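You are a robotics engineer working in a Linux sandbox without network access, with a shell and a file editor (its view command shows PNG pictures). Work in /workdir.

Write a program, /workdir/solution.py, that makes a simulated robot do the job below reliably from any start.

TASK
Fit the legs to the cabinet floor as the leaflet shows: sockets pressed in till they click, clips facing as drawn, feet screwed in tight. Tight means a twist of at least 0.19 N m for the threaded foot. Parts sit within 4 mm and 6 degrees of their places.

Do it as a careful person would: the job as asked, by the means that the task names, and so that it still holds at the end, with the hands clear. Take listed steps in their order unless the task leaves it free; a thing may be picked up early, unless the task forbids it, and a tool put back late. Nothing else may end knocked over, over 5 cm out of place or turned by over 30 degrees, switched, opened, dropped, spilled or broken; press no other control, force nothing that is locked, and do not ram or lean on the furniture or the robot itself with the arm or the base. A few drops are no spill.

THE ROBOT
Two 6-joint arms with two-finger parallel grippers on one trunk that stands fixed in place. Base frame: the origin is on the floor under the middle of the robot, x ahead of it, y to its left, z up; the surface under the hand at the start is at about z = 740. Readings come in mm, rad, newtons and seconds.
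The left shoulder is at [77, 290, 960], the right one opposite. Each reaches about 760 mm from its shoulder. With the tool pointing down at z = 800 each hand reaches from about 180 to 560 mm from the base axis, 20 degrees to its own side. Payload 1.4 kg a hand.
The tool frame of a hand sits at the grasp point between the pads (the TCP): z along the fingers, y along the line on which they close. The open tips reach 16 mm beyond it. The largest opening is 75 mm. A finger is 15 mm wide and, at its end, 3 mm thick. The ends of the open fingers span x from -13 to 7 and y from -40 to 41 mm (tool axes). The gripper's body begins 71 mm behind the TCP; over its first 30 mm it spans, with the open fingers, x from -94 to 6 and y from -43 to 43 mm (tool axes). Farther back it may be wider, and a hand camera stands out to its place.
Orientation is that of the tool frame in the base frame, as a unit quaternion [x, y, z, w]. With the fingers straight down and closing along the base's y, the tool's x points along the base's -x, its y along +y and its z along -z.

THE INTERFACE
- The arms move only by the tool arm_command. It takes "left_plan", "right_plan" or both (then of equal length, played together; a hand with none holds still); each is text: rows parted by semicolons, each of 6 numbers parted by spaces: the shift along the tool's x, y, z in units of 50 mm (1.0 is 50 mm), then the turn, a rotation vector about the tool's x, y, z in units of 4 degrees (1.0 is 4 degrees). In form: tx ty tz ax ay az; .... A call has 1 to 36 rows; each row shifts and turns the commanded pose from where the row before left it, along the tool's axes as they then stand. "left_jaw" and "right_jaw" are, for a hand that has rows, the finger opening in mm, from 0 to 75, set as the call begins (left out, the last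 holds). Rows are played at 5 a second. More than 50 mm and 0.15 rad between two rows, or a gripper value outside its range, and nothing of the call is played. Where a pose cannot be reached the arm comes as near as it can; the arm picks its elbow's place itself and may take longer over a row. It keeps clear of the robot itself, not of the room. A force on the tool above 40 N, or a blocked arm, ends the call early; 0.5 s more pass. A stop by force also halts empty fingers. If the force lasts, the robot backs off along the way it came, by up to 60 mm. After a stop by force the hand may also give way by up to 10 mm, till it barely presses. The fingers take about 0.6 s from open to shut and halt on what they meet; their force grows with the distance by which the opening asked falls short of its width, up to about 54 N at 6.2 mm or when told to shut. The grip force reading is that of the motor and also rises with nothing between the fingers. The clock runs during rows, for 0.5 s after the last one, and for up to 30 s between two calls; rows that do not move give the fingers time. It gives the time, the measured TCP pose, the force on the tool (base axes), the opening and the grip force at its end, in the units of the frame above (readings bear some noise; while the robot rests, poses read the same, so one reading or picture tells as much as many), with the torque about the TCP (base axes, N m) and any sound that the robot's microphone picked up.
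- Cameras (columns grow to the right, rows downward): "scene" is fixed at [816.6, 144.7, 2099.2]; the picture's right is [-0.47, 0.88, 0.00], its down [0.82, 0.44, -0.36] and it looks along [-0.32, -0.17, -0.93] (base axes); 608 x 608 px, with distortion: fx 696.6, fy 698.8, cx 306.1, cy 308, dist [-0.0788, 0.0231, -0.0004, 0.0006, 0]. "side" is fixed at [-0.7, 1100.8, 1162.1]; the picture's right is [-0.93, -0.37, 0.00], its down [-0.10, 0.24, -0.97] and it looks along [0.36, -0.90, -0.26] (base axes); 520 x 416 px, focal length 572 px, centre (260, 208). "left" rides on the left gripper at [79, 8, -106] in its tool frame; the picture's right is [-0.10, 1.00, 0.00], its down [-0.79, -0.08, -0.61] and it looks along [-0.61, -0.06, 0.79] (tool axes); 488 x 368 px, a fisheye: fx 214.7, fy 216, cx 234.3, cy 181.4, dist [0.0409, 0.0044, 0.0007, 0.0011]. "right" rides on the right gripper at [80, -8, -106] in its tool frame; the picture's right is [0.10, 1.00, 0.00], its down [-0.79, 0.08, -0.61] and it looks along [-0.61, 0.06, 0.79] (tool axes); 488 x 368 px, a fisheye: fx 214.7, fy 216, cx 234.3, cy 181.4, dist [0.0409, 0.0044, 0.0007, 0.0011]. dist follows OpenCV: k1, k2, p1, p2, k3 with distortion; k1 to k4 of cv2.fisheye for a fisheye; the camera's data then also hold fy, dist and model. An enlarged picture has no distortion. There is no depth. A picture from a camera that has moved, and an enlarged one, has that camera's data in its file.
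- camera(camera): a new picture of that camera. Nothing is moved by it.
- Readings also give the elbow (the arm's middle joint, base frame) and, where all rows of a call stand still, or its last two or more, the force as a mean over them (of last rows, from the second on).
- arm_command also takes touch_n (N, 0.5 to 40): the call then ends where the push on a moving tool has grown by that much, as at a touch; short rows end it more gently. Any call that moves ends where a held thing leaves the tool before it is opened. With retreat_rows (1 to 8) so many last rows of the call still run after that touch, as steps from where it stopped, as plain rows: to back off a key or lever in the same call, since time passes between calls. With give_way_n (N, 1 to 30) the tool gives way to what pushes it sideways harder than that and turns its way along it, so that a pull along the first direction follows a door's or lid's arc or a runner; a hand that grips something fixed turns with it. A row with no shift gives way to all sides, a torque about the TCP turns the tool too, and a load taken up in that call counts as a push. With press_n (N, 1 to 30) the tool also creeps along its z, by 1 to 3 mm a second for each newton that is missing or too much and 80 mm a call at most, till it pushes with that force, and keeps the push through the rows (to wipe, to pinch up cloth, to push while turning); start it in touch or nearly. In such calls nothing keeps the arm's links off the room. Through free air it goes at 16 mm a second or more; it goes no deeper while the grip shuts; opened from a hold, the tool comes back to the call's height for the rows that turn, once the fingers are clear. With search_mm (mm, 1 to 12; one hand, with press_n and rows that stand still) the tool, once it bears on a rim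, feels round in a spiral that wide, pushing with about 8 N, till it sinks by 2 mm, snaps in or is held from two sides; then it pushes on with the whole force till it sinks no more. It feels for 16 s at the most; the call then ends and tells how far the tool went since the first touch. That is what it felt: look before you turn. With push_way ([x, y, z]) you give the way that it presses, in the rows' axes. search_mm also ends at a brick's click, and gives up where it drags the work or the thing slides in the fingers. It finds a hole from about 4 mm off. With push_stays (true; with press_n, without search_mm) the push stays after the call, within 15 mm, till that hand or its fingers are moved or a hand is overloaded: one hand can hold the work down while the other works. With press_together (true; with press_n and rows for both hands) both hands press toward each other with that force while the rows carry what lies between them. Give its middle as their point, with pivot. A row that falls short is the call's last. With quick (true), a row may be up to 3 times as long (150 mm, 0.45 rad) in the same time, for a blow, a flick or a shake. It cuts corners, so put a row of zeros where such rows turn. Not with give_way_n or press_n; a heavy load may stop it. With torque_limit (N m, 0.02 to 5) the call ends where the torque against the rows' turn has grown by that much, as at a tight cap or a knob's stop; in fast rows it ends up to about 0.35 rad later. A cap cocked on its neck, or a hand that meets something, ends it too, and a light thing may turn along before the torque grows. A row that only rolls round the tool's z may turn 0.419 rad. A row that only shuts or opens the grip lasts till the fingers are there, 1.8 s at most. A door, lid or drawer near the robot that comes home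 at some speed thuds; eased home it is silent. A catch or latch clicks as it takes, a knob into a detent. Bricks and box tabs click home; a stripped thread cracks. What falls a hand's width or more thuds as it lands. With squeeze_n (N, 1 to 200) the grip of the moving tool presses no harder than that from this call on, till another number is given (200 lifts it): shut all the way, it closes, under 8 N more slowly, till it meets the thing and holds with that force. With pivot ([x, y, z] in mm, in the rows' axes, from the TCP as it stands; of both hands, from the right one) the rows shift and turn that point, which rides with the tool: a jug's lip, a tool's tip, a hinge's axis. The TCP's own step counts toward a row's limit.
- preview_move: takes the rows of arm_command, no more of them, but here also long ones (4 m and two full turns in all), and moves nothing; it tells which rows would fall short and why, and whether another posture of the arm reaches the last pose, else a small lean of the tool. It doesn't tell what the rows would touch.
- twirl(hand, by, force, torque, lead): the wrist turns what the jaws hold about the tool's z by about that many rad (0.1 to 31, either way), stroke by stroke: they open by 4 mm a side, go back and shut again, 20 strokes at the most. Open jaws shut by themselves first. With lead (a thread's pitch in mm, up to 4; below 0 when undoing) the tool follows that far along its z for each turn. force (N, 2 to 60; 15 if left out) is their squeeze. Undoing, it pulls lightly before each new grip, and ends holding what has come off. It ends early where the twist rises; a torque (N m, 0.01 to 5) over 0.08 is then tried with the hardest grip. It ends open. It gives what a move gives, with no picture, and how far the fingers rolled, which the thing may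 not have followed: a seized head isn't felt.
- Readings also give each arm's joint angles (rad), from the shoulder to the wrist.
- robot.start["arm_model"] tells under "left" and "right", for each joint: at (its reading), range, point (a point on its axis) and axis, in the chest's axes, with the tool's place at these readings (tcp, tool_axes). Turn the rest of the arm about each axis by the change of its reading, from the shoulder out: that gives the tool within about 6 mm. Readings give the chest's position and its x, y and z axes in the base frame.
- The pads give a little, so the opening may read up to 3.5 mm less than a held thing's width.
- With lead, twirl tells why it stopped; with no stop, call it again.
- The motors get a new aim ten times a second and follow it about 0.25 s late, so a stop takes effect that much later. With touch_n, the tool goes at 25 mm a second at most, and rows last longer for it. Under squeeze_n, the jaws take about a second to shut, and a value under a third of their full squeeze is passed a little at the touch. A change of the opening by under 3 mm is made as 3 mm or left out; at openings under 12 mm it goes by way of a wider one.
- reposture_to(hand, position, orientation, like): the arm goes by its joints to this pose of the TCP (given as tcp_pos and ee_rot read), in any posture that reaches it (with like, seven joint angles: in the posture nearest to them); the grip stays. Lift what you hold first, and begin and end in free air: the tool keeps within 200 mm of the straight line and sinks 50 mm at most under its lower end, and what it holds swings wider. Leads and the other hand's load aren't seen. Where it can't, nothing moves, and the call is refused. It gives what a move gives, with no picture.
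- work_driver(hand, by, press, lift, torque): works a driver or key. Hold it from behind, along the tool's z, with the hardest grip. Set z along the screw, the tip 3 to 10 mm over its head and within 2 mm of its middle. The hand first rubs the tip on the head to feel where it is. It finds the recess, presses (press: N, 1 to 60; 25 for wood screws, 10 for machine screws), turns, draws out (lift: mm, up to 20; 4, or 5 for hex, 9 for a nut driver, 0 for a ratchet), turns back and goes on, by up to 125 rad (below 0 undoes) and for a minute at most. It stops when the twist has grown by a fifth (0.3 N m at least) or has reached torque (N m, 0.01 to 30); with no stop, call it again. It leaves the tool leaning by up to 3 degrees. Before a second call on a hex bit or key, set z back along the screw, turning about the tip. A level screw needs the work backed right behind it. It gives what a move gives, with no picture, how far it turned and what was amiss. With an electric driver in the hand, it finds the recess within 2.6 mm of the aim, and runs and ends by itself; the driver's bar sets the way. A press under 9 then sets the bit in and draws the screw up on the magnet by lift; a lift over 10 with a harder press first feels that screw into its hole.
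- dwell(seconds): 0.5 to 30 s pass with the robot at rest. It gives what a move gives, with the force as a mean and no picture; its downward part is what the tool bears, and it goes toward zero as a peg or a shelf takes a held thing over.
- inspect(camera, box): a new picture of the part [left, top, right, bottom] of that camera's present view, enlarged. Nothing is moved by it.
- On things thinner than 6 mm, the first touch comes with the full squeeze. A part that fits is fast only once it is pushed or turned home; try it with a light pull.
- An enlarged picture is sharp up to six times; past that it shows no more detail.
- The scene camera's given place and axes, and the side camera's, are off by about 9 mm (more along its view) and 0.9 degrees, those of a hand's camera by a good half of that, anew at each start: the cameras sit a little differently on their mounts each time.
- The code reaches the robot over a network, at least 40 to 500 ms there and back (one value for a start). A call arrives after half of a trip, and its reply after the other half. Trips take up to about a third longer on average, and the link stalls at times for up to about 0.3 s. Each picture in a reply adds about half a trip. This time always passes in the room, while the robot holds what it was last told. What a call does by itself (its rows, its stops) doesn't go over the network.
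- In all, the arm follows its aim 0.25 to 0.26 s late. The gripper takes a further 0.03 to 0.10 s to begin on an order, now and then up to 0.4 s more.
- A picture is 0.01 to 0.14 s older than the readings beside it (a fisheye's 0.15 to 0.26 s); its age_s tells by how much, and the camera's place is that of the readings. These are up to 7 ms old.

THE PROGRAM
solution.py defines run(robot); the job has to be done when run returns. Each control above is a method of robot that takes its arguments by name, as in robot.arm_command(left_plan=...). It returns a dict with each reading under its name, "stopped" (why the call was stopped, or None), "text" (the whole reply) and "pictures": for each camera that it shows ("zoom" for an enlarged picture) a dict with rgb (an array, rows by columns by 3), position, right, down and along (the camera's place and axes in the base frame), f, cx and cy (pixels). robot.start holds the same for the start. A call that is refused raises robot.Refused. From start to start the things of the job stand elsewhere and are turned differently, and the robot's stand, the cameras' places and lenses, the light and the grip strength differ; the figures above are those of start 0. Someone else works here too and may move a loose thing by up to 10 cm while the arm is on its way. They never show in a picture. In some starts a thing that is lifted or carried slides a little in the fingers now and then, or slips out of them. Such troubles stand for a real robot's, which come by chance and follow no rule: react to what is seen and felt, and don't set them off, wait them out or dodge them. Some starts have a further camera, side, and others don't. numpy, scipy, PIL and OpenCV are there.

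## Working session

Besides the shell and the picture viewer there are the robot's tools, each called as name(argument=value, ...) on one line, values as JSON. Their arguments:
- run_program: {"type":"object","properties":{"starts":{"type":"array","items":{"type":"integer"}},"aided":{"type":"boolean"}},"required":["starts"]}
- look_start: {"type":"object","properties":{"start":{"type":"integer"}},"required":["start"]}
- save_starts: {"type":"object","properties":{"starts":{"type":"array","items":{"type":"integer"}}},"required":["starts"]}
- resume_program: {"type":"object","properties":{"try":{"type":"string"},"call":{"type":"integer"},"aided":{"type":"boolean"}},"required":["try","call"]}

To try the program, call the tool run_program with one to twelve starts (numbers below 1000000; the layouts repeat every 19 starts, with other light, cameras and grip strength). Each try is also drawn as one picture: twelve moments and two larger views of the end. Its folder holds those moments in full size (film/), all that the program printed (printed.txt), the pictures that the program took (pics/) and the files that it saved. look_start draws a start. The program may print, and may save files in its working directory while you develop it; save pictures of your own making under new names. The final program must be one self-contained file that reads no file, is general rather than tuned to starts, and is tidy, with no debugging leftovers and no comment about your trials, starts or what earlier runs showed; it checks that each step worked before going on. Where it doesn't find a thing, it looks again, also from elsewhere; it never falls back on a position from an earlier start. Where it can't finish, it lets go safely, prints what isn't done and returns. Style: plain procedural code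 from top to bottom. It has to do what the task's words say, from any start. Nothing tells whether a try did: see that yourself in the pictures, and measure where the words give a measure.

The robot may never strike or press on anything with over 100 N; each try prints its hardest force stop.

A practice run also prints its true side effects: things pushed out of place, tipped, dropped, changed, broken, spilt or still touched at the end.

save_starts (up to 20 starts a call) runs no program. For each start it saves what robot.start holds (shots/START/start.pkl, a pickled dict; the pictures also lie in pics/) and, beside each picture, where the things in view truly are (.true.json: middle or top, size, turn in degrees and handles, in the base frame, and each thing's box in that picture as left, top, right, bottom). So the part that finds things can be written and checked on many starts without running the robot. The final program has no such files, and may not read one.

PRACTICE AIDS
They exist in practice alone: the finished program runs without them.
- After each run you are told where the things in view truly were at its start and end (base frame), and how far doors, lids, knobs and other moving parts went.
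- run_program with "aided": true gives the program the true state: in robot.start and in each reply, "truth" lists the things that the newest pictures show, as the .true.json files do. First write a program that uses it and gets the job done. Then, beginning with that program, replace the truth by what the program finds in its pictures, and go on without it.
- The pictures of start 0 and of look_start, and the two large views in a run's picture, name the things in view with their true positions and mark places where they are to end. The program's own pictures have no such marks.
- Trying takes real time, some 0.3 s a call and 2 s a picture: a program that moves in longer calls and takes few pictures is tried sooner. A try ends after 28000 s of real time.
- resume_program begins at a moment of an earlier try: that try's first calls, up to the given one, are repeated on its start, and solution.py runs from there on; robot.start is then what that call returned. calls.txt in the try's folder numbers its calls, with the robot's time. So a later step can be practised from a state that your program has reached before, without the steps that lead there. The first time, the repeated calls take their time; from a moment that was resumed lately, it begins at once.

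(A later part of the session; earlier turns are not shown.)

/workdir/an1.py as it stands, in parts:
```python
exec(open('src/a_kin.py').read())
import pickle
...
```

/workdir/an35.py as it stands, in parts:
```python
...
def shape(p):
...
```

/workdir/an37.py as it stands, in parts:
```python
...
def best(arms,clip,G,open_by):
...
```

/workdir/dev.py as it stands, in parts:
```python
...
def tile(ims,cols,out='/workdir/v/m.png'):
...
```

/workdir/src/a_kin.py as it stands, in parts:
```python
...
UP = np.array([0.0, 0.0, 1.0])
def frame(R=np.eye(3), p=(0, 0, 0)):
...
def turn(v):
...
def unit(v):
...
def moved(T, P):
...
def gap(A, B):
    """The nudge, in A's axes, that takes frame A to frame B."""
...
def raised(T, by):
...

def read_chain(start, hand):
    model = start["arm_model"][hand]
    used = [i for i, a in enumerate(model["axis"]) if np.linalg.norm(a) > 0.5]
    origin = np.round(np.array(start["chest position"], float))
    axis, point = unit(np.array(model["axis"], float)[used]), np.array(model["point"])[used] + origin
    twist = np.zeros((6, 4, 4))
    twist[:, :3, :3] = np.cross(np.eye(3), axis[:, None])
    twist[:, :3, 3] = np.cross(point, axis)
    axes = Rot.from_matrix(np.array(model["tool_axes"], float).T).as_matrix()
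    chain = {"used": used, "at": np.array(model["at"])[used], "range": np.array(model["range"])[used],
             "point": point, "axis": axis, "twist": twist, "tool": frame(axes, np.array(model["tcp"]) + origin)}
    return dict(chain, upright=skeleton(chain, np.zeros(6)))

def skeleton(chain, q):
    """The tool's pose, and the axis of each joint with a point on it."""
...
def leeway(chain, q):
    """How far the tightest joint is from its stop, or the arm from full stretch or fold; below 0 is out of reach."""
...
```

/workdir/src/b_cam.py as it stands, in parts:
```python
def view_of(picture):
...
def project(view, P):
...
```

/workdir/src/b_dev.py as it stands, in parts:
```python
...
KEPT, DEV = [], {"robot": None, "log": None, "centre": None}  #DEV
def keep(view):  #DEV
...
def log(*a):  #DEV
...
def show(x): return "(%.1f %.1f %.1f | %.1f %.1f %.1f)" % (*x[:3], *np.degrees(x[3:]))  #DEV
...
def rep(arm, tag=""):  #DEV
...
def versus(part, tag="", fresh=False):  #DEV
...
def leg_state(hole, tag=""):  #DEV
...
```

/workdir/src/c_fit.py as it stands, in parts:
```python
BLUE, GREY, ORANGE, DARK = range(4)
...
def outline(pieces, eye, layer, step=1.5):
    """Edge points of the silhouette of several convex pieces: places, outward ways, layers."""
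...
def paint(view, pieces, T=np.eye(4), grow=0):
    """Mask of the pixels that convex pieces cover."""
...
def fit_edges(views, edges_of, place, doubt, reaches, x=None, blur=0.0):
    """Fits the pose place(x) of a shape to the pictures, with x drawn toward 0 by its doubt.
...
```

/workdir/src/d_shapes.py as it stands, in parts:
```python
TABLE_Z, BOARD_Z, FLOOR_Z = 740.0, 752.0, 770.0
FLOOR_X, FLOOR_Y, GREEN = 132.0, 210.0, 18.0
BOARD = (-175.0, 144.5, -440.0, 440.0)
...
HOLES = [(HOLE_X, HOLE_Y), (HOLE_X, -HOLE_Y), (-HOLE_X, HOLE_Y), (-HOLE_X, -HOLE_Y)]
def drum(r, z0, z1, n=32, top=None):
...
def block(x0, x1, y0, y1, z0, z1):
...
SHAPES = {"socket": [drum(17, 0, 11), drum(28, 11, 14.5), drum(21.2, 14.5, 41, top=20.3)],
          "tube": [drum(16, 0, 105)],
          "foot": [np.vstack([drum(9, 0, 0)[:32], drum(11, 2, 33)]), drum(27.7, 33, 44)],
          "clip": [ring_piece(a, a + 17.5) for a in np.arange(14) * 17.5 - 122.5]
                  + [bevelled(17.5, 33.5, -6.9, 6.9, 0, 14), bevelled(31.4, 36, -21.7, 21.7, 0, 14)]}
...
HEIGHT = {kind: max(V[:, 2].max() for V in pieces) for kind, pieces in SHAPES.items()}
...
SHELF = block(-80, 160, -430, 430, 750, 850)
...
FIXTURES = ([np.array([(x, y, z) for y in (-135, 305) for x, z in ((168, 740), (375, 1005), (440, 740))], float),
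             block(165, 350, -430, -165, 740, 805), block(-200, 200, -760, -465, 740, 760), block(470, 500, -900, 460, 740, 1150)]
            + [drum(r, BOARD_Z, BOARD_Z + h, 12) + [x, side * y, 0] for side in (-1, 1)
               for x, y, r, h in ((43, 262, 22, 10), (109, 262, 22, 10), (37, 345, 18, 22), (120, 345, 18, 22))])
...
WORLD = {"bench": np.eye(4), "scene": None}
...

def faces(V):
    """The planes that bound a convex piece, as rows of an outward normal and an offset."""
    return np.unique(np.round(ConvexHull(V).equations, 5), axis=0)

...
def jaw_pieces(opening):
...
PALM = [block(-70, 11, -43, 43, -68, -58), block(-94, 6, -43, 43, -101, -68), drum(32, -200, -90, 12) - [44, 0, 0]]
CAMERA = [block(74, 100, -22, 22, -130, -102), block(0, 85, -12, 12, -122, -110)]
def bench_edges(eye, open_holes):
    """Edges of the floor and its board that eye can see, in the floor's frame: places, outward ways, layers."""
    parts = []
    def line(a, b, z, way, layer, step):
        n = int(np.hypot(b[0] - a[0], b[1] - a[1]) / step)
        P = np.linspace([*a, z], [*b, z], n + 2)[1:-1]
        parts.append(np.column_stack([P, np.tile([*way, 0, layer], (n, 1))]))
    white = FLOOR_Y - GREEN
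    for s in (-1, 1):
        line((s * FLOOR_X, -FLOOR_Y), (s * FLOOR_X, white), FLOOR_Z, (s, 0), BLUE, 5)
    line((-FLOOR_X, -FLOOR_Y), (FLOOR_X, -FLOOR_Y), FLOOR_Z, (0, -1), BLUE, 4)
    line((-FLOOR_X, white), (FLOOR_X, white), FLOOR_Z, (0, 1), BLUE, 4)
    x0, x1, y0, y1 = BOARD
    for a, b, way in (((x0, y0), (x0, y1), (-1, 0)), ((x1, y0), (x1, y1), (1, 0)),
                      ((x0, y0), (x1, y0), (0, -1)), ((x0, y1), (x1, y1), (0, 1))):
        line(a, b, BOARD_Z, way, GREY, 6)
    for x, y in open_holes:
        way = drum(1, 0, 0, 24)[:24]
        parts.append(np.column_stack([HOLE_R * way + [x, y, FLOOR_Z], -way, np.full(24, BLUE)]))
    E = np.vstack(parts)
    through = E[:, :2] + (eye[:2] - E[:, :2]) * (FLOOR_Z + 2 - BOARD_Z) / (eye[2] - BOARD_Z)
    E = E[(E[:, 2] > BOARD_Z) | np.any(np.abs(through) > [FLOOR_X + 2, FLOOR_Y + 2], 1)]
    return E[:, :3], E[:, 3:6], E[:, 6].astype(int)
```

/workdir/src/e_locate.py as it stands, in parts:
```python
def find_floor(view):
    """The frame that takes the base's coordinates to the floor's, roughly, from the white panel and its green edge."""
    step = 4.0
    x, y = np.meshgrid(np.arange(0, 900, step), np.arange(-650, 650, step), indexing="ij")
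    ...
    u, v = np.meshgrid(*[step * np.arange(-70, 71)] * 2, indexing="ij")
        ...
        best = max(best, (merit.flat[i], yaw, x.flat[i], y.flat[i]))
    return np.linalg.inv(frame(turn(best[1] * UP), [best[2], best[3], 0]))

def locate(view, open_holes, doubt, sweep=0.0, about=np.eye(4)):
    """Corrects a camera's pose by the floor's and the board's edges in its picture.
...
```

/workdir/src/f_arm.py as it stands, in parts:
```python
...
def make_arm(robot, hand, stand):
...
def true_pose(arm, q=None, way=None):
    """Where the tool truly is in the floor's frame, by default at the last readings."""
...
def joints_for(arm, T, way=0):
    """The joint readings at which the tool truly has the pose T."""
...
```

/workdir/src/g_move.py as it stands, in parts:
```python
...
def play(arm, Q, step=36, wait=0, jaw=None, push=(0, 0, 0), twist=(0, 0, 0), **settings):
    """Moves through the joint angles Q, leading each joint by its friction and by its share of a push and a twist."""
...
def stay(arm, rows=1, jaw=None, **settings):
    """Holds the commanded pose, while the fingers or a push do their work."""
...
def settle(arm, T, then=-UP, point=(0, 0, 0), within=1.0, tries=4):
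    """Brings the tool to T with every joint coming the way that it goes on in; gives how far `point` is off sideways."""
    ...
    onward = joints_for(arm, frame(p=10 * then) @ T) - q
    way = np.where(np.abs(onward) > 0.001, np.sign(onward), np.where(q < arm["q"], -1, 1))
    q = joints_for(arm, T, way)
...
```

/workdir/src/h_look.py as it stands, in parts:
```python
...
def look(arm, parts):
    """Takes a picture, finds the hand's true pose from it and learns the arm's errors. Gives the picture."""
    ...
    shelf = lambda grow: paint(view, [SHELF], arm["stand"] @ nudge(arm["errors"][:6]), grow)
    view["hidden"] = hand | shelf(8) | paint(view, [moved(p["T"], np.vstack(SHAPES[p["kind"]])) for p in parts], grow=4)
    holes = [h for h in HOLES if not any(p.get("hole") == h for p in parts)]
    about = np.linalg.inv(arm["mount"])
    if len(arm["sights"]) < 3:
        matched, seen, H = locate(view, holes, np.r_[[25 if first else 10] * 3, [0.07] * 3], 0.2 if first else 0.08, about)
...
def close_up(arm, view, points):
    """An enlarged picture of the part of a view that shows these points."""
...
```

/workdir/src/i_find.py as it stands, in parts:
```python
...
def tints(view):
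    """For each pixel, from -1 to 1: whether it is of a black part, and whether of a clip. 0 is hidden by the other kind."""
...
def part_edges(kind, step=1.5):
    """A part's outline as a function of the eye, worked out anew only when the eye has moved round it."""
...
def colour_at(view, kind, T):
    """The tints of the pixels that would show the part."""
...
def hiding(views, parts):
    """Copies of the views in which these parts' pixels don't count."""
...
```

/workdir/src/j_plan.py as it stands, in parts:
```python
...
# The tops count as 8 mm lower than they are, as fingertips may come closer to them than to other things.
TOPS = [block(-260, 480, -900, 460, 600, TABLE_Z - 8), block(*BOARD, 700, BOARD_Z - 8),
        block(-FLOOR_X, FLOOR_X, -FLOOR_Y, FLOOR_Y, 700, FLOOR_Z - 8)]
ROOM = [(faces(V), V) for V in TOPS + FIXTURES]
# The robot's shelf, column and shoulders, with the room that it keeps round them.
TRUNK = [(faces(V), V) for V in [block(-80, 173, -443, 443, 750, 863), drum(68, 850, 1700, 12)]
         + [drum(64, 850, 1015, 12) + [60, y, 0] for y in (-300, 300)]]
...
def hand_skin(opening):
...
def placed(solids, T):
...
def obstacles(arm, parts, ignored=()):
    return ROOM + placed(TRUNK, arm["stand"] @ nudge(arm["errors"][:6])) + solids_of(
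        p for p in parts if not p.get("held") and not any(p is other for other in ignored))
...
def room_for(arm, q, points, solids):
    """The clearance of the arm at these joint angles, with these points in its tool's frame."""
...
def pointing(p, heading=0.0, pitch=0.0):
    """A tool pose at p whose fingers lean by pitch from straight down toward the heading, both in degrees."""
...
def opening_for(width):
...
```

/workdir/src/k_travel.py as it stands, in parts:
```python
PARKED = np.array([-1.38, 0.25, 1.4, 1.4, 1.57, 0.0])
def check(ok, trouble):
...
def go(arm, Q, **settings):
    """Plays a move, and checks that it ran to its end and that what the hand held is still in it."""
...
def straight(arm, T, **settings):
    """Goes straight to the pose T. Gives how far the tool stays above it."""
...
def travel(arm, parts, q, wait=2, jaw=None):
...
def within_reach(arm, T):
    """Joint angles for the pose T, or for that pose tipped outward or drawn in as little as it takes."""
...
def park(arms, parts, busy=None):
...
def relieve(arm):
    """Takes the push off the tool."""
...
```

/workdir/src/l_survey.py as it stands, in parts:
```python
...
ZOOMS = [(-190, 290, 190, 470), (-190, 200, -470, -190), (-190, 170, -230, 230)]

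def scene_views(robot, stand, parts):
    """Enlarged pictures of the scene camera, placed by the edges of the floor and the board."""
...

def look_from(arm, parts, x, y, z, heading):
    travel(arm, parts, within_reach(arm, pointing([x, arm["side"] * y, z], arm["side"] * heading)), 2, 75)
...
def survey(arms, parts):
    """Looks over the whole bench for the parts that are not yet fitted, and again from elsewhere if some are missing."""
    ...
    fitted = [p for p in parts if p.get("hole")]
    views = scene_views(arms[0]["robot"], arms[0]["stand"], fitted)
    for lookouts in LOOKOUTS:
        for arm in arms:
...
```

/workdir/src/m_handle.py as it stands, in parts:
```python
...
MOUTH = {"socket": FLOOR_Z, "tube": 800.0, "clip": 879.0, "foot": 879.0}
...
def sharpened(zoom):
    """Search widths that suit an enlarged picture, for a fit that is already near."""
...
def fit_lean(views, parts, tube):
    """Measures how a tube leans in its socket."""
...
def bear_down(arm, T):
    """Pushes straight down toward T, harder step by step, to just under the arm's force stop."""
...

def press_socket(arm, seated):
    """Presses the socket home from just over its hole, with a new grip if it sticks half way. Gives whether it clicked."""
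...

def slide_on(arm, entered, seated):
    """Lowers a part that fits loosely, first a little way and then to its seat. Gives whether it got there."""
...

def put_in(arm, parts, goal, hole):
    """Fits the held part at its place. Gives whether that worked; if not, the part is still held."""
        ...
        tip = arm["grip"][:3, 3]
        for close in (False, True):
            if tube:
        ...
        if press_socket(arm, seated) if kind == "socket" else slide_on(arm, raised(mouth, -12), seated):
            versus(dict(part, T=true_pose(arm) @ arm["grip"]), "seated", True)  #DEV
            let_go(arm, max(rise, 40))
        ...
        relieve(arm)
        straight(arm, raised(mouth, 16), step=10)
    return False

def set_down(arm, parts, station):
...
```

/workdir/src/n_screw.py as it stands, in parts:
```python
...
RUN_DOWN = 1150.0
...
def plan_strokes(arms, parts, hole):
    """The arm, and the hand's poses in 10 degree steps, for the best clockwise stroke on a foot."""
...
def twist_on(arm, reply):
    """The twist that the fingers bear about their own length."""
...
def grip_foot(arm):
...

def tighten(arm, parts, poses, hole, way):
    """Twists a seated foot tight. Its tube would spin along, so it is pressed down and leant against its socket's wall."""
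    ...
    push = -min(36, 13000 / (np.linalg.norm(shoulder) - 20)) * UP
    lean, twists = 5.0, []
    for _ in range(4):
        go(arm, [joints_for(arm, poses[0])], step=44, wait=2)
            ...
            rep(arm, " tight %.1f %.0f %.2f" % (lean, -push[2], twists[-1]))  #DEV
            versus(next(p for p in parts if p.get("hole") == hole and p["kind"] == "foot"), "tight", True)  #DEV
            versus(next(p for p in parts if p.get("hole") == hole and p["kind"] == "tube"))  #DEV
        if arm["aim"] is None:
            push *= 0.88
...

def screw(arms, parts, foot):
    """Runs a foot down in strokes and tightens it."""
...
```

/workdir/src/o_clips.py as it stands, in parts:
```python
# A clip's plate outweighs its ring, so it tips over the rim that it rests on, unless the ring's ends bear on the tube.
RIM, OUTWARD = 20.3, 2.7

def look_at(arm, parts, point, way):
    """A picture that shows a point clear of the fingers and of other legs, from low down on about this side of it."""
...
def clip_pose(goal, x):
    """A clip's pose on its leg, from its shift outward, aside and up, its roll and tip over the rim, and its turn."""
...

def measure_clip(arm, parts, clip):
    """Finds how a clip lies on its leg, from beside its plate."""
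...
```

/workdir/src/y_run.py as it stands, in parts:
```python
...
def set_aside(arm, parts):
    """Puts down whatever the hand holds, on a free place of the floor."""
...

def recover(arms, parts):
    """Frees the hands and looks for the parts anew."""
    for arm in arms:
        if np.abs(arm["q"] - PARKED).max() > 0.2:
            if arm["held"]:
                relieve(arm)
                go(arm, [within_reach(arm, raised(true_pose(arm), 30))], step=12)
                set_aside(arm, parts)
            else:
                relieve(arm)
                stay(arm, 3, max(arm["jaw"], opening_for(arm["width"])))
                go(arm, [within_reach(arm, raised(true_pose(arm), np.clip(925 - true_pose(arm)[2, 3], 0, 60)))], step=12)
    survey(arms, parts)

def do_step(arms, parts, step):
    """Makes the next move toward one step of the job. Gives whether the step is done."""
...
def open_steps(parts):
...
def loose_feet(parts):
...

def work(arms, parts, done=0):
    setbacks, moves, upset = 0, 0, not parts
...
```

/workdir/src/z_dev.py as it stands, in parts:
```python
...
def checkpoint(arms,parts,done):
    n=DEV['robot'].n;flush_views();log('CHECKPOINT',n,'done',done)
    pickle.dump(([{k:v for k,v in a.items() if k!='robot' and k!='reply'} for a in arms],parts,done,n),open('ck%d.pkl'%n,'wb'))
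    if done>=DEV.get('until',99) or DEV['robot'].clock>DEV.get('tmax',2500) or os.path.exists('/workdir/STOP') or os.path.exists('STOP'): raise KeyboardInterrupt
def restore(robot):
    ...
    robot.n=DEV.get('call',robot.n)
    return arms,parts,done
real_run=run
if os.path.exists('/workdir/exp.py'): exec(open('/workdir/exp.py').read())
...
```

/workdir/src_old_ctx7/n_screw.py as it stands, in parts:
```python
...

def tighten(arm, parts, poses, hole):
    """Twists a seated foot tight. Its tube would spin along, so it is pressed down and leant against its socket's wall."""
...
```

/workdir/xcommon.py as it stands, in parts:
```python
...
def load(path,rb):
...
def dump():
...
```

```bash
cd /workdir; sed -n 1,9p src/e_locate.py; grep -n "def bench_edges" src/*.py; diff src_old_ctx8/d_shapes.py src/d_shapes.py | head -30
```

```text
def find_floor(view):
    """The frame that takes the base's coordinates to the floor's, roughly, from the white panel and its green edge."""
    step = 4.0
    x, y = np.meshgrid(np.arange(0, 900, step), np.arange(-650, 650, step), indexing="ij")
    rgb = np.log(sample(view["rgb"], project(view, np.dstack([x, y, np.full(x.shape, FLOOR_Z)]))).astype(np.float32) + 40)
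    white, green = rgb[..., 2], np.clip(rgb[..., 1] - rgb[..., 0], -0.1, 0.3)
    u, v = np.meshgrid(*[step * np.arange(-70, 71)] * 2, indexing="ij")
    best = (-np.inf,)
src/d_shapes.py:80:def bench_edges(eye, open_holes):
16c16
<     return np.vstack([block(x0 + a, x1 - a, y0 + b, y1 - b, z0 + c, z1 - c) for a, b, c in 0.6 - 0.6 * np.eye(3)])
---
>     return np.vstack([block(x0 + a, x1 - a, y0 + b, y1 - b, z0 + c, z1 - c) for a, b, c in 0.8 - 0.8 * np.eye(3)])
19c19
<     return np.array([(r * np.cos(a), r * np.sin(a), z) for a in np.radians([a0, a1]) for r in (17.3, 20.6) for z in (0, 14)])
---
>     return np.array([(r * np.cos(a), r * np.sin(a), z) for a in np.radians([a0, a1]) for r in (16.7, 20.9) for z in (0.1, 13.9)])
26c26
<                   + [block(18.5, 31.5, -6.8, 6.8, 0, 14), bevelled(30.8, 35.5, -22, 22, 0, 14)]}
---
>                   + [bevelled(17.5, 33.5, -6.9, 6.9, 0, 14), bevelled(31.4, 36, -21.7, 21.7, 0, 14)]}
40a41,43
> # All places are kept in the floor's frame. The floor lies loose, so the bench and the scene camera have poses in it.
> WORLD = {"bench": np.eye(4), "scene": None}
> 
43c46,47
<     on_board = (x > BOARD[0]) & (x < BOARD[1]) & (y > BOARD[2]) & (y < BOARD[3])
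---
>     u, v = (a * x + b * y + c for a, b, _, c in np.linalg.inv(WORLD["bench"])[:2])
>     on_board = (u > BOARD[0]) & (u < BOARD[1]) & (v > BOARD[2]) & (v < BOARD[3])
```

```bash
cd /workdir; cat > ed.py <<'E'
def sub(f,a,b,n=1):
    s=open('/workdir/src/'+f).read()
    if a not in s: print('MISSING',f,a[:70]);return
    open('/workdir/src/'+f,'w').write(s.replace(a,b) if n==0 else s.replace(a,b,n))
def between(f,a,b,new):
    s=open('/workdir/src/'+f).read();i=s.index(a);j=s.index(b,i) if b else len(s)
    open('/workdir/src/'+f,'w').write(s[:i]+new+s[j:])
E
python3 - <<'E'
from ed import *
sub('d_shapes.py','''    def line(a, b, z, way, layer, step):
        n = int(np.hypot(b[0] - a[0], b[1] - a[1]) / step)
        P = np.linspace([*a, z], [*b, z], n + 2)[1:-1]
        parts.append(np.column_stack([P, np.tile([*way, 0, layer], (n, 1))]))
''','''    def line(a, b, z, way, layer, step, T=np.eye(4)):
        n = int(np.hypot(b[0] - a[0], b[1] - a[1]) / step)
        P = np.linspace([*a, z], [*b, z], n + 2)[1:-1]
        parts.append(np.column_stack([moved(T, P), np.tile([*T[:3, :2] @ way, layer], (n, 1))]))
''')
sub('d_shapes.py','line(a, b, BOARD_Z, way, GREY, 6)','line(a, b, BOARD_Z, way, GREY, 6, WORLD["bench"])')
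sub('d_shapes.py','def bench_edges(eye, open_holes)','def bench_edges(eye, holes)');sub('d_shapes.py','in open_holes:','in holes:')
sub('e_locate.py','open_holes','holes',0)
sub('e_locate.py','''    """The frame that takes the base's coordinates to the floor's, roughly, from the white panel and its green edge."""
    step = 4.0
    x, y = np.meshgrid(np.arange(0, 900, step), np.arange(-650, 650, step), indexing="ij")
''','''    """The floor's rough pose in the frame in which the view is placed, from the white panel and its green edge."""
    step = 4.0
    x, y = np.meshgrid(np.arange(-150, 700, step), np.arange(-450, 450, step), indexing="ij")
''')
sub('e_locate.py','return np.linalg.inv(frame(turn(best[1] * UP), [best[2], best[3], 0]))','return frame(turn(best[1] * UP), [best[2], best[3], 0])')
sub('e_locate.py','np.arange(-150, 700, step), np.arange(-450, 450, step)','np.arange(-300, 900, step), np.arange(-650, 650, step)')
sub('j_plan.py','''TOPS = [block(-260, 480, -900, 460, 600, TABLE_Z - 8), block(*BOARD, 700, BOARD_Z - 8),
        block(-FLOOR_X, FLOOR_X, -FLOOR_Y, FLOOR_Y, 700, FLOOR_Z - 8)]
ROOM = [(faces(V), V) for V in TOPS + FIXTURES]
''','''BENCH = [(faces(V), V) for V in [block(-260, 480, -900, 460, 600, TABLE_Z - 8), block(*BOARD, 700, BOARD_Z - 8)] + FIXTURES]
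FLOOR = [(faces(V), V) for V in [block(-FLOOR_X, FLOOR_X, -FLOOR_Y, FLOOR_Y, 700, FLOOR_Z - 8)]]
''')
sub('j_plan.py','return ROOM + placed(TRUNK,','return FLOOR + placed(BENCH, WORLD["bench"]) + placed(TRUNK,')
sub('g_move.py','np.where(q < arm["q"], -1, 1))','np.where(arm["way"] < 0, -1, 1))')
sub('d_shapes.py','def faces(V):','''def open_holes(parts):
    return [hole for hole in HOLES if not any(p.get("hole") == hole for p in parts)]

def hulls(parts):
    return [moved(p["T"], np.vstack(SHAPES[p["kind"]])) for p in parts]

def faces(V):''')
between('l_survey.py','def scene_views','def look_from','''def scene_zoom(arms, region):
    """An enlarged picture of the scene camera that shows this part of the bench, with the robot's pixels hidden."""
    scene = WORLD["scene"]
    uv = np.clip(project(scene, block(*region, TABLE_Z, TABLE_Z + 120)), 0, scene["rgb"].shape[1::-1])
    view = view_of(arms[0]["robot"].inspect(camera="scene", box=[int(v) for v in (*uv.min(0), *uv.max(0))])["pictures"]["zoom"])
    view["T"] = scene["T"] @ np.linalg.inv(scene["given"]) @ view["T"]
    pieces = [moved(arms[0]["stand"], SHELF)]
    for arm in arms:
        joints = moved(arm["stand"], skeleton(arm["chain"], arm["q"])[2])[1:, None] + drum(50, -40, 40, 8)
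        pieces += [np.vstack(ends) for ends in zip(joints, joints[1:])] + [moved(true_pose(arm), V) for V in jaw_pieces(75) + PALM + CAMERA]
    view["hidden"] = paint(view, pieces, grow=8)
    keep(view)  #DEV
    return view

def floor_slide(arms, parts):
    """The pose that the scene camera now sees the floor in."""
    view = scene_zoom(arms, ZOOMS[2])
    view["hidden"] |= paint(view, hulls(parts), grow=3)
    P, way, layer = bench_edges(view["T"][:3, 3], open_holes(parts))
    edges = P[layer == BLUE], way[layer == BLUE], layer[layer == BLUE]
    for anywhere, reaches in ((False, (4, 3, 2, 2)), (False, (20, 12, 7, 4, 2, 2)), (True, (14, 10, 7, 4, 2, 2))):
        rough = find_floor(view) if anywhere else np.eye(4)
        place = lambda x: rough @ frame(turn(x[2] * UP), [x[0], x[1], 0])
        x, matched, seen, H = fit_edges([view], lambda eye: edges, place, [10, 10, 0.04], reaches, None, 0.3)
        log("  floor", show(gap(np.eye(4), place(x))), matched, seen, np.diag(np.linalg.inv(H))[:2] ** 0.5)  #DEV
        if matched > 0.75 * seen and np.diag(np.linalg.inv(H))[:2].max() < 0.15:
            return place(x)
    return np.eye(4)

def place_scene(arms):
    """Finds the floor, and with it where the robot stands and where the scene camera truly is."""
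    scene = view_of(arms[0]["robot"].camera(camera="scene")["pictures"]["scene"])
    stand = np.linalg.inv(find_floor(scene))
    scene.update(given=scene["T"], T=stand @ scene["T"])
    scene["hidden"] = paint(scene, [SHELF], stand, 6)
    matched, seen, _ = locate(scene, HOLES, np.r_[[10] * 3, [0.016] * 3], 0.03)
    log("scene", matched, seen)  #DEV
    check(matched > max(100, 0.4 * seen), "the floor isn't found")
    WORLD["scene"] = scene
    for arm in arms:
        arm["stand"] = stand
    scene["T"] = np.linalg.inv(floor_slide(arms, [])) @ scene["T"]

def follow_floor(arms, parts):
    """If the floor has slid, moves all that isn't fitted to it the other way in its frame."""
    back = np.linalg.inv(floor_slide(arms, parts))
    corners = np.array([(*hole, FLOOR_Z) for hole in HOLES])
    if np.abs(moved(back, corners) - corners).max() > 0.6:
        WORLD["bench"] = back @ WORLD["bench"]
        for thing in [WORLD["scene"]] + [p for p in parts if not p.get("hole")]:
            thing["T"] = back @ thing["T"]
        for arm in arms:
            arm["stand"] = back @ arm["stand"]
            arm["sights"] = [(q, way, back @ T, weight) for q, way, T, weight in arm["sights"]]
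        log("  SLID", show(gap(WORLD["bench"], np.eye(4))))  #DEV

''')
sub('l_survey.py','''    views = scene_views(arms[0]["robot"], arms[0]["stand"], fitted)
''','''    follow_floor(arms, parts)
    views = [scene_zoom(arms, region) for region in ZOOMS]
''')
sub('h_look.py','''paint(view, [moved(p["T"], np.vstack(SHAPES[p["kind"]])) for p in parts], grow=4)
    holes = [h for h in HOLES if not any(p.get("hole") == h for p in parts)]
    about = np.linalg.inv(arm["mount"])
''','''paint(view, hulls(parts), grow=4)
    holes, about = open_holes(parts), np.linalg.inv(arm["mount"])
''')
between('m_handle.py','def press_socket','def slide_on','''def press_socket(arm, parts, seated, hole):
    """Sets the socket on its hole and, if it is seen to stand in the mouth, presses it home. Gives whether it clicked."""
    arm["clicked"] = False
    above = straight(arm, raised(seated, 5), step=4, wait=2)
    rep(arm, "touch %.1f" % (above + 5))  #DEV
    look(arm, parts)
    versus(arm["held"], "touch", True)  #DEV
    if np.linalg.norm(arm["held"]["T"][:2, 3] - hole) < 1.8:
        bear_down(arm, raised(seated, 2))
        rep(arm, "eased")  #DEV
    return arm["clicked"]

''')
between('m_handle.py','        for close in (False, True):','            versus(dict(part, T=true_pose(arm) @ arm["grip"]), "seated"','''        for settled in range(5):
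            if tube:
                fit_lean(views[-1:] if kind == "clip" else views, parts, tube)
            lean = moved(tube["T"], HEIGHT["tube"] * UP)[:2] - hole if tube else np.zeros(2)
            mouth = frame(p=[*lean, rise - 14]) @ seated
            if not settled:
                travel(arm, parts, joints_for(arm, raised(mouth, 16)), 0)
            elif np.linalg.norm((moved(true_pose(arm), tip) - moved(mouth, tip))[:2]) < 0.6 + 0.2 * settled:
                break
            settle(arm, raised(mouth, 5), point=tip, within=0.8 if settled else 1.2)
            views[1:] = [look(arm, parts)]
            versus(part, "hover")  #DEV
        if press_socket(arm, parts, seated, hole) if kind == "socket" else slide_on(arm, raised(mouth, -12), seated):
''')
sub('m_handle.py','def put_in(arm, parts, goal, hole):','def put_in(arms, arm, parts, goal, hole):')
sub('m_handle.py','''        straight(arm, raised(mouth, 16), step=10)
''','''        straight(arm, raised(mouth, 16), step=10)
        follow_floor(arms, parts)
''')
E
grep -h "est-truth" runs/034_start{38,40,49,53}/log.txt | grep -E "(seated|DONE) clip" | cut -c1-140 | head -24; python3 cl.py 034 | head -40 | cut -c1-220
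```

```text
#336 t623 c31    truth seated clip [ 84. 172. 807.] est-truth [ 0.7 -0.8 -2.2] tilt 1/0.2 yaw 180.0/-179.7 [800.0, 815.0]
#342 t636 c32    truth DONE clip [ 84. 174. 809.] est-truth [ 1. -2. -2.] tilt 13/0.0 yaw 180.0/-180.0 [796.0, 821.0]
#383 t717 c33    truth seated clip [-86. 171. 807.] est-truth [ 2.  0. -2.] tilt 0/0.3 yaw 180.0/-179.8 [800.0, 814.0]
#389 t728 c34    truth DONE clip [-86. 171. 807.] est-truth [1. 1. 0.] tilt 0/0.0 yaw 180.0/-180.0 [800.0, 814.0]
#411 t773 c35    truth seated clip [-99. 161. 821.] est-truth [1.8 0.  0.1] tilt 1/0.2 yaw -90.0/-89.9 [814.0, 829.0]
#417 t782 c35    truth DONE clip [-100.  161.  822.] est-truth [ 3. -1. -1.] tilt 9/0.0 yaw -90.0/-90.0 [811.0, 834.0]
#438 t824 c36    truth seated clip [ -97. -161.  808.] est-truth [ 0.9  1.  -0.8] tilt 2/0.4 yaw -90.0/-90.3 [800.0, 815.0]
#444 t833 c36    truth DONE clip [ -99. -161.  809.] est-truth [ 2.  1. -2.] tilt 14/0.0 yaw -89.0/-90.0 [796.0, 822.0]
#303 t488 c30    truth seated clip [ 83. 172. 807.] est-truth [ 0.4 -2.8 -1.6] tilt 1/0.2 yaw -180.0/179.9 [800.0, 815.0]
#309 t497 c30    truth DONE clip [ 83. 173. 808.] est-truth [ 2. -1. -1.] tilt 5/0.0 yaw -180.0/-180.0 [799.0, 817.0]
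#327 t526 c31    truth seated clip [-86. 176. 808.] est-truth [ 0.8 -2.9 -0.3] tilt 1/0.5 yaw -180.0/180.0 [800.0, 815.0]
#333 t535 c31    truth DONE clip [-86. 176. 807.] est-truth [ 1. -4.  0.] tilt 6/0.0 yaw 180.0/-180.0 [798.0, 817.0]
#355 t575 c32    truth seated clip [-98. 158. 821.] est-truth [1.6 0.6 0.4] tilt 1/0.2 yaw -89.0/-89.6 [814.0, 829.0]
#361 t583 c33    truth DONE clip [-99. 159. 823.] est-truth [ 2.  1. -2.] tilt 14/0.0 yaw -88.0/-90.0 [810.0, 835.0]
#382 t622 c33    truth seated clip [-100. -161.  808.] est-truth [ 1.7  0.2 -0.6] tilt 1/0.6 yaw -90.0/-90.5 [800.0, 815.0]
#388 t630 c34    truth DONE clip [-101. -161.  808.] est-truth [ 4.  1. -1.] tilt 10/0.0 yaw -89.0/-90.0 [797.0, 819.0]
#324 t596 c46    truth seated clip [ 85. 171. 807.] est-truth [-0.1  0.6 -1.9] tilt 1/0.6 yaw -180.0/-180.0 [800.0, 814.0]
#330 t607 c46    truth DONE clip [ 85. 171. 807.] est-truth [0. 1. 0.] tilt 0/0.0 yaw -179.0/-180.0 [800.0, 814.0]
#348 t637 c47    truth seated clip [-86. 171. 807.] est-truth [ 0.1 -0.1 -1. ] tilt 0/0.5 yaw 180.0/-180.0 [800.0, 814.0]
#354 t648 c47    truth DONE clip [-86. 171. 807.] est-truth [1. 1. 0.] tilt 0/0.0 yaw -179.0/-180.0 [800.0, 814.0]
#403 t748 c54    truth seated clip [-98. 161. 821.] est-truth [0.3 0.2 0.4] tilt 1/0.4 yaw -90.0/-89.8 [814.0, 829.0]
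#409 t756 c54    truth DONE clip [-99. 161. 823.] est-truth [ 2. -1. -2.] tilt 13/0.0 yaw -94.0/-90.0 [810.0, 835.0]
#362 t683 c73    truth seated clip [ 84. 172. 807.] est-truth [-0.2 -1.7 -0.4] tilt 1/0.4 yaw -180.0/-179.9 [800.0, 815.0]
#368 t693 c74    truth DONE clip [ 84. 174. 808.] est-truth [ 1. -2. -1.] tilt 12/0.0 yaw -179.0/-180.0 [796.0, 820.0]
034_start38 | r12 t1 y180 > r14 t13 y180 (-2.8 0.6 t12 y0 203/265) | r11 t0 y180 > r11 t0 y180 (-2.7 0.8 t9 y-0 122/254) | r14 t1 y-90 > r15 t9 y-90 (1.1 -0.9 t5 y-1 109/188) | r12 t2 y-90 > r14 t14 y-89 (-2.6 -0.3 t13 y
   S 
   S > r13 t13 y105 (-0.5 -3.0 t8 y-73 131/166) 
   S > r12 t0 y167 (-1.3 1.0 t2 y-13 116/187) > r14 t16 y-121 (-0.2 -1.5 t4 y-27 44/126) 
   S > r14 t16 y-127 (-1.7 -1.6 t10 y-37 113/207)
034_start40 | r12 t1 y-180 > r13 t5 y-180 (-1.4 1.3 t4 y0 208/252) | r16 t1 y-180 > r16 t6 y180 (1.3 0.5 t5 y-0 194/267) | r13 t1 y-89 > r14 t14 y-88 (-1.4 0.3 t7 y2 91/188) | r15 t1 y-90 > r16 t10 y-89 (0.7 -0.3 t8 y1 1
   S 
   S > r14 t16 y-152 (0.1 -0.8 t1 y-61 38/106) > r13 t0 y136 (0.6 -0.1 t1 y-45 99/178) 
   S > r13 t15 y98 (-0.4 -2.6 t4 y-78 78/151) 
   S > r14 t15 y-135 (-0.5 -2.1 t9 y-43 117/214)
034_start43 | r11 t1 y179 > r11 t1 y179 (-2.7 0.4 t8 y-1 144/250) | r13 t1 y-180 > r15 t15 y-178 (-2.2 0.6 t15 y2 195/265) | r12 t2 y-90 > r14 t14 y-90 (-0.1 0.2 t5 y1 117/188) | r13 t2 y-90 > r14 t13 y-88 (-0.9 0.0 t10 
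   S 
   S > r14 t14 y66 (-0.2 -1.0 t5 y-114 80/127) 
   S > r14 t16 y-133 (0.2 -0.9 t4 y-42 47/120) > r13 t0 y155 (0.0 0.3 t1 y-25 121/186) 
   S > r14 t16 y-146 (-1.8 -2.0 t11 y-54 120/210)
034_start47 
034_start49 | r11 t1 y-180 > r11 t0 y-179 (-0.7 0.0 t-2 y1 127/208) | r11 t0 y180 > r11 t0 y-179 (-2.4 0.6 t8 y1 129/255) | r13 t1 y-90 > r14 t13 y-94 (-0.4 -0.5 t8 y-3 114/185)
034_start51 | r12 t0 y-179 > r14 t13 y-179 (-1.7 -0.8 t11 y0 229/265) | r12 t0 y180 > r13 t5 y-180 (-1.9 0.7 t5 y0 206/250) | r13 t1 y-90 > r14 t14 y-90 (-1.3 0.2 t11 y1 147/188) | r14 t2 y-90 > r15 t13 y-91 (-1.5 -0.3 t
   S > r14 t14 y91 (1.2 -3.7 t10 y-88 125/140) 
   S > r13 t0 y179 (0.3 -0.1 t1 y-1 152/203) > r14 t14 y-109 (0.5 -0.9 t3 y-19 88/132) 
   S 
   S > r16 t14 y-135 (-1.2 -1.8 t10 y-47 109/196)
034_start53 | r12 t1 y-180 > r14 t12 y-179 (-1.8 1.1 t12 y1 201/263) | r13 t2 y180 > r14 t13 y-179 (-1.9 0.9 t13 y0 199/266) | r11 t0 y-90 > r13 t10 y-91 (0.1 -0.5 t8 y-0 144/186) | r13 t0 y-90 > r13 t1 y-90 (0.6 1.3 t-0
   S 
   S > r14 t13 y112 (0.2 -2.3 t7 y-66 127/179) 
   S > r13 t0 y125 (1.2 0.2 t-1 y-55 103/168) > r13 t15 y-163 (1.8 0.3 t-2 y-69 34/120) 
   S > r14 t13 y-94 (-1.3 0.2 t10 y-4 199/267)
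034_start54 | r15 t1 y-179 > r15 t0 y180 (-0.2 3.1 t-0 y0 206/235) | r13 t1 y-179 > r15 t15 y-178 (-3.2 3.3 t13 y2 188/247) | r14 t1 y-88 > r18 t13 y-91 (1.5 -0.3 t7 y-1 120/188) | r14 t1 y-90 > r15 t9 y-90 (-0.7 0.4 t10
   S > r10 t15 y74 (-2.2 -1.6 t9 y-106 104/140) 
   S 
   S > r15 t16 y-105 (-3.2 -0.3 t14 y-16 145/242) 
   S > r11 t0 y141 (-2.3 1.8 t1 y-40 109/169) > r15 t0 y-153 (-0.3 1.9 t-1 y-64 96/123)
```

```bash
cd /workdir; python3 - <<'E'
from ed import *
between('n_screw.py','def screw(',None,'''def come_to_foot(arms, arm, parts, pose):
    park(arms, parts, arm)
    travel(arm, parts, joints_for(arm, raised(pose, 40)), 3, 75)
    look(arm, parts)
    settle(arm, raised(pose, 34), within=2)
    check(straight(arm, pose, step=10, wait=2) < 6, "the fingers met something beside a foot")

def screw(arms, parts, foot):
    """Runs a foot down in strokes and tightens it."""
    hole = foot["hole"]
    arm, poses = plan_strokes(arms, parts, hole)
    log("strokes", hole, arm["hand"], len(poses), "pitch %.0f" % np.degrees(np.arccos(min(1, -poses[0][2, 2]))))  #DEV
    come_to_foot(arms, arm, parts, poses[0])
    Q = joints_for(arm, poses)
    at = 0
    while foot.setdefault("turned", 0) < RUN_DOWN:
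        go(arm, Q[at::-1], step=44, wait=1)
        at = min(len(Q) - 1, int((RUN_DOWN - foot["turned"]) / 10) + 1)
        grip_foot(arm)
        reply = go(arm, Q[[0, *range(at + 1)]], step=44, wait=1, push=-18 * UP)
        foot["turned"] += 10 * at
        rep(arm, "turn %.2f" % twist_on(arm, reply))  #DEV
        leg_state(hole, "turn")  #DEV
        relieve(arm)
        stay(arm, 1, 75)
    first = len(Q) // 2 - 2
    go(arm, Q[np.linspace(at, first, abs(at - first) + 1).astype(int)], step=44)
    tighten(arm, parts, poses[first:first + 5], hole)
    straight(arm, raised(true_pose(arm), 40), step=20, wait=2)
    foot["T"] = raised(foot["T"], -13)
    foot["tight"] = True
    leg_state(hole, "tight")  #DEV

def spin_leg(arms, parts, hole, by):
    """Spins a leg in its socket by its foot, by up to so many rad, clockwise so as not to undo it."""
    arm, poses = plan_strokes(arms, parts, hole)
    log("SPIN", hole, arm["hand"], len(poses), by)  #DEV
    come_to_foot(arms, arm, parts, poses[0])
    grip_foot(arm)
    go(arm, joints_for(arm, poses[:max(round(np.degrees(by) / 10), 4) + 1]), step=30, wait=1)
    stay(arm, 1, 75)
    straight(arm, raised(true_pose(arm), 40), step=20, wait=2)
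''')
sub('n_screw.py','def tighten(arm, parts, poses, hole, way):','def tighten(arm, parts, poses, hole):')
sub('n_screw.py','''    lean, twists = 5.0, []
''','''    openings = [-p["goal"][:3, 0] for p in parts if p.get("hole") == hole and p["kind"] == "clip"]
    way = unit(sum(openings) if openings else np.r_[shoulder, 0])
    lean, twists = 5.0, []
''')
sub('n_screw.py','''            versus(next(p for p in parts if p.get("hole") == hole and p["kind"] == "foot"), "tight", True)  #DEV
            versus(next(p for p in parts if p.get("hole") == hole and p["kind"] == "tube"))  #DEV
''','''            leg_state(hole, "twisted")  #DEV
''')
sub('o_clips.py','RIM, OUTWARD = 20.3, 2.7','RIM, OUTWARD = 20.3, 3.0')
between('o_clips.py','def measure_clip',None,'''def place_by_socket(zoom, socket):
    """Corrects the place of an enlarged picture by the outline of a seated socket in it."""
    orange = cv2.dilate((tints(zoom)[..., 1] > 0).astype(np.uint8), np.ones((13, 13)))
    tube = paint(zoom, [drum(17, HEIGHT["socket"] - 5, 125), drum(29, 120, 134)], socket["T"], 3)
    x, matched, seen, _ = fit_edges([dict(zoom, hidden=zoom["hidden"] | orange | tube)], lambda eye: outline(SHAPES["socket"][1:], eye, DARK, 1.0),
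                                    lambda x: frame(p=x) @ socket["T"], [1.5] * 3, sharpened(zoom), None, 0.5)
    log("  socket", x, matched, seen)  #DEV
    if matched > 0.7 * seen + 10:
        zoom["T"] = frame(p=-x) @ zoom["T"]

def measure_clip(arm, parts, clip):
    """Finds how a clip lies on its leg, from beside its plate."""
    goal, hole = clip["goal"], clip["hole"]
    socket = next(p for p in parts if p["kind"] == "socket" and p.get("hole") == hole)
    leg = [drum(16.5, goal[2, 3] + HEIGHT["clip"], MOUTH["clip"]) + [*hole, 0]]
    over = [p for p in parts if p["kind"] in ("clip", "foot") and p.get("hole") and p["T"][2, 3] > goal[2, 3] + 10]
    edges, doubt = part_edges("clip", 1.0), [3, 2, 0.6, 0.03, 0.5, 3]
    turns = np.radians(np.arange(-180, 180, 6))
    for swing in (0, 0, 0.7, -0.7, 2, -2):
        side = unit(clip["T"][:3, 1] * [1, 1, 0])
        side = turn(swing * UP) @ side * np.copysign(1, -side[:2] @ hole)
        view = look_at(arm, parts, moved(clip["T"], [15, 0, 7]), side)
        zoom = close_up(arm, view, np.vstack([moved(goal, drum(42, 0, 14)), *hulls([socket])]))
        place_by_socket(zoom, socket)
        view, zoom = (dict(v, hidden=v["hidden"] | paint(v, leg, grow=2)) for v in hiding([view, zoom], over))
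        cover = np.array([colour_at(view, "clip", goal @ frame(turn(a * UP))).sum() for a in turns])
        peaks = np.flatnonzero((cover >= np.roll(cover, 1)) & (cover > np.roll(cover, -1)))
        fits = []
        for a in (clip.get("lie", np.zeros(6))[5], *turns[peaks[np.argsort(-cover[peaks])[:3]]]):
            for out, tip in ((OUTWARD, 0.04), (-1, 0.22)):
                x = fit_edges([view], edges, lambda x: clip_pose(goal, x), doubt, (6, 4, 3, 2), [out, 0, 0, 0, tip, a], 0.5)[0]
                fits.append(fit_edges([zoom], edges, lambda x: clip_pose(goal, x), doubt, sharpened(zoom)[1:], x, 0.7))
        x, matched, seen, _ = max(fits, key=lambda fit: fit[1] ** 1.5 / (fit[2] + 20))
        x[5] = (x[5] + np.pi) % (2 * np.pi) - np.pi
        log("  CLIP", zoom["n"], show(x), matched, seen, moved(np.linalg.inv(clip_pose(goal, x)), view["T"][:3, 3]).round())  #DEV
        fit_edges([zoom], edges, lambda x: clip_pose(goal, x), doubt, (2,), x, 0.7); KEPT[-1]["fit"] = zoom.get("fit")  #DEV
        if matched > 0.35 * seen + 10 and np.abs(x[:3]).max() < 6:
            clip.update(lie=x, T=clip_pose(goal, x))
            if matched > 0.5 * seen + 15 and abs(side @ clip["T"][:3, 0]) < 0.75:
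                return
    check(False, "a clip isn't seen on its leg")

def sits_well(clip, degrees):
    return np.linalg.norm(clip["lie"][3:]) < np.radians(degrees) and np.linalg.norm(clip["lie"][:2]) < 3.75

# The tool's poses in a clip's frame for taking its plate by the ends or by the faces, each with its width and a cost.
PLATE_GRIPS = ([(pointing([33, 0, 8], heading, pitch) @ frame(p=[0, 0, -9]), 43.5, 6 + (pitch / 25) ** 2)
                for heading in (0, 180) for pitch in range(-70, 71, 5)]
               + [(frame(turn([0, roll, 0]), [33.7, side * 14, 5]) @ pointing([0, 0, 0], 90 * side * way, -pitch * way) @ frame(p=[0, 0, -11]),
                   4.6, (pitch / 25) ** 2 - 80 * roll)
                  for side in (-1, 1) for way in (-1, 1) for pitch in np.arange(15, 71, 2.5) for roll in (0, -0.05, -0.1, -0.14)])

def plan_turn(arms, parts, clip):
    """The arm, the grip's width and the hand's poses that take a clip by its plate as far toward its goal as one grip can."""
    goal, x = clip["goal"], clip["lie"]
    level = [clip_pose(goal, [OUTWARD / 2, 0, 0, 0, -0.02, a]) for a in np.linspace(x[5], 0, int(abs(x[5]) / 0.17) + 2)]
    best = (np.inf,)
    for arm in arms:
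        solids = obstacles(arm, parts, [clip])
        for grip, width, cost in PLATE_GRIPS:
            start = clip["T"] if width > 10 else frame(level[0][:3, :3], moved(clip["T"], [33, 0, 7]) - level[0][:3, :3] @ [33, 0, 7])
            poses = np.array([start, *level]) @ grip
            Q = joints_for(arm, drawn_back(poses[:, None], np.array([0, 15, 35])))
            spare = leeway(arm["chain"], Q).min(1)
            count = np.argmin(np.r_[spare > 0.05, False])
            if count > 2:
                room = room_for(arm, Q[:count].reshape(-1, 6), hand_skin(width + 11), solids).reshape(-1, 3).min(1)
                count = np.argmin(np.r_[room > 0.5, False])
            if count > 2:
                cost += 300 / (room[:count].min() ** 2 + 5) + 0.25 / spare[:count].min() + (len(poses) - count) * 8 + 25 * (count < len(poses))
                best = min(best, (cost, arm, width, poses[:count], level[count - 2]), key=lambda plan: plan[0])
    log("  plan %.1f" % best[0])  #DEV
    return best[1:]

def turn_clip(arms, parts, clip, arm, width, poses, end):
    """Takes a clip by its plate, levels it, turns it to the pose `end` and lets go of it with its ring's ends against the tube."""
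    log("TURN", clip["hole"], clip["goal"][2, 3], arm["hand"], width, len(poses), "way", (poses[0][:3, 2] @ clip["T"][:3, :3]).round(2))  #DEV
    park(arms, parts, arm)
    travel(arm, parts, joints_for(arm, drawn_back(poses[0], 35)), 3, width + 11)
    look(arm, parts)
    settle(arm, drawn_back(poses[0], 22), poses[0][:3, 2], within=1.3)
    straight(arm, poses[0], step=6, wait=2)
    rep(arm, "at plate %s" % gap(poses[0], true_pose(arm))[:3].round(1))  #DEV
    check(np.linalg.norm(gap(poses[0], true_pose(arm))[:3]) < 6, "the fingers met something beside a clip")
    stay(arm, 1, 0, squeeze_n=30)
    stay(arm, 2)
    rep(arm, "shut")  #DEV
    leg_state(clip["hole"], "shut")  #DEV
    if abs(arm["width"] - width) < 3.5:
        poses = poses[1:] @ frame(p=gap(poses[0], true_pose(arm))[:3] * [1, 0, 1] * (width > 10))
        go(arm, joints_for(arm, raised(poses, 2)), step=8, wait=1)
        straight(arm, frame(p=2 * end[:3, 0]) @ poses[-1], step=3, wait=1)
        # Held by its ends, the plate may slide in a light grip while it is drawn outward.
        play(arm, line(arm, frame(p=8.5 * end[:3, 0] - UP) @ poses[-1]), step=3, wait=3, jaw=0, squeeze_n=4 if width > 10 else 30)
        rep(arm, "placed %s" % ((true_pose(arm) - poses[-1])[:3, 3] @ end[:3, :3]).round(1))  #DEV
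        leg_state(clip["hole"], "placed")  #DEV
        clip.update(T=end, lie=gap(clip["goal"], end))
    stay(arm, 4, width + 11)
    straight(arm, drawn_back(true_pose(arm), 35), step=10)

def set_clips(arms, parts, hole):
    """Brings a leg's clips, which screwing drags round and tips, level and to face as drawn."""
    clips = sorted((p for p in parts if p["kind"] == "clip" and p.get("hole") == hole), key=lambda p: p["goal"][2, 3])
    arm = arms[int(hole[1] < 0)]
    for tries in range(8 * len(clips) + 4):
        park(arms, parts, arm)
        follow_floor(arms, parts)
        for clip in clips[::-1]:
            measure_clip(arm, parts, clip)
        leg_state(hole, "seen")  #DEV
        amiss = [clip for clip in clips if not sits_well(clip, min(4.2 + 0.2 * tries / len(clips), 5.5))]
        if not amiss:
            for clip in clips:
                clip["set"] = True
            return
        for clip in amiss:
            plan = plan_turn(arms, parts, clip)
            if plan:
                turn_clip(arms, parts, clip, *plan)
                break
        else:
            spin_leg(arms, parts, hole, amiss[0]["lie"][5] % (2 * np.pi))
    check(False, "a clip won't stay as drawn")
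''')
sub('a_kin.py','def read_chain','''def drawn_back(T, by):
    return T @ frame(p=np.multiply.outer(by, -UP))

def read_chain''')
between('y_run.py','def recover','def do_step','''def recover(arms, parts):
    """Frees the hands and looks for the parts anew."""
    for arm in arms:
        if np.abs(arm["q"] - PARKED).max() > 0.2:
            relieve(arm)
            if arm["held"]:
                go(arm, [within_reach(arm, raised(true_pose(arm), 30))], step=12)
                set_aside(arm, parts)
            elif true_pose(arm)[2, 3] < 925:
                stay(arm, 3, max(arm["jaw"], opening_for(arm["width"])))
                go(arm, [within_reach(arm, drawn_back(true_pose(arm), 35))], step=12)
    survey(arms, parts)

''')
sub('y_run.py','put_in(arm, parts','put_in(arms, arm, parts')
between('y_run.py','def work',None,'''def stray_clips(parts):
    return [p for p in parts if p["kind"] == "clip" and p.get("hole") and not p.get("set")]

def work(arms, parts, done=0):
    setbacks, moves, upset = 0, 0, not parts
    while (open_steps(parts) or loose_feet(parts) or stray_clips(parts)) and setbacks < 5 and moves < 9:
        try:
            if upset:
                recover(arms, parts)
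                upset = False
            checkpoint(arms, parts, 16 - len(open_steps(parts)) + sum("tight" in p or "set" in p for p in parts))  #DEV
            moves += 1
            follow_floor(arms, parts)
            if open_steps(parts):
                if not do_step(arms, parts, open_steps(parts)[0]):
                    continue
            elif loose_feet(parts):
                screw(arms, parts, loose_feet(parts)[0])
            else:
                set_clips(arms, parts, stray_clips(parts)[0]["hole"])
            setbacks = moves = 0
        except RuntimeError as trouble:
            print("Setback:", trouble)
            log("SETBACK", trouble)  #DEV
            upset, setbacks = True, setbacks + 1
    park(arms, parts)
    print("Not done: %s" % (open_steps(parts),) if open_steps(parts) or loose_feet(parts) or stray_clips(parts) else "Done.")

def run(robot):
    arms = [make_arm(robot, hand, np.eye(4)) for hand in ("left", "right")]
    for arm in arms:
        play(arm, [PARKED], jaw=75)
    place_scene(arms)
    work(arms, [], 0)
''')
sub('z_dev.py',"parts,done,n),open('ck%d.pkl'%n,'wb'))","parts,done,n),open('ck%d.pkl'%n,'wb'));pickle.dump({'bench':WORLD['bench'],'scene':dict(WORLD['scene'],layers=None,hidden=None)},open('w%d.pkl'%n,'wb'))")
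sub('z_dev.py',"    return arms,parts,done\n","""    w=DEV['resume'].replace('/ck','/w')
    for p in parts:
        if p.get('hole'): p.setdefault('goal',p['T'])
    if os.path.exists(w): WORLD.update(pickle.load(open(w,'rb')))
    else:
        stands=[a['stand'] for a in arms];park(arms,parts);place_scene(arms)
        for a,s in zip(arms,stands): a['stand']=s
    return arms,parts,done
""")
E
python3 build.py; ls runs/034_start53/ck*.pkl | tr '\n' ' '; tail -3 runs/034_start53/log.txt | cut -c1-150; grep CHECKP runs/034_start53/log.txt | tail -3
```

```text
1851 lines
runs/034_start53/ck126.pkl runs/034_start53/ck153.pkl runs/034_start53/ck178.pkl runs/034_start53/ck206.pkl runs/034_start53/ck230.pkl runs/034_start53/ck262.pkl runs/034_start53/ck290.pkl runs/034_start53/ck318.pkl runs/034_start53/ck343.pkl runs/034_start53/ck368.pkl runs/034_start53/ck392.pkl runs/034_start53/ck421.pkl runs/034_start53/ck43.pkl runs/034_start53/ck451.pkl runs/034_start53/ck474.pkl runs/034_start53/ck507.pkl runs/034_start53/ck535.pkl runs/034_start53/ck560.pkl runs/034_start53/ck588.pkl runs/034_start53/ck617.pkl runs/034_start53/ck688.pkl runs/034_start53/ck69.pkl runs/034_start53/ck764.pkl runs/034_start53/ck842.pkl runs/034_start53/ck98.pkl #918 t1979 c111   CLIP (-1.3 0.2 0.5 | 0.6 10.0 -4.5) 199 267
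#918 t1979 c111    truth measured clip [ -99. -159.  809.] est-truth [ 2.3 -0.2 -3.7] tilt 13/10.0 yaw -94.0/-94.4 [797.0, 821.0]
#919 t1986 c111 END
#688 t1382 c107 CHECKPOINT 688 done 17
#764 t1582 c108 CHECKPOINT 764 done 18
#842 t1781 c110 CHECKPOINT 842 done 19
```

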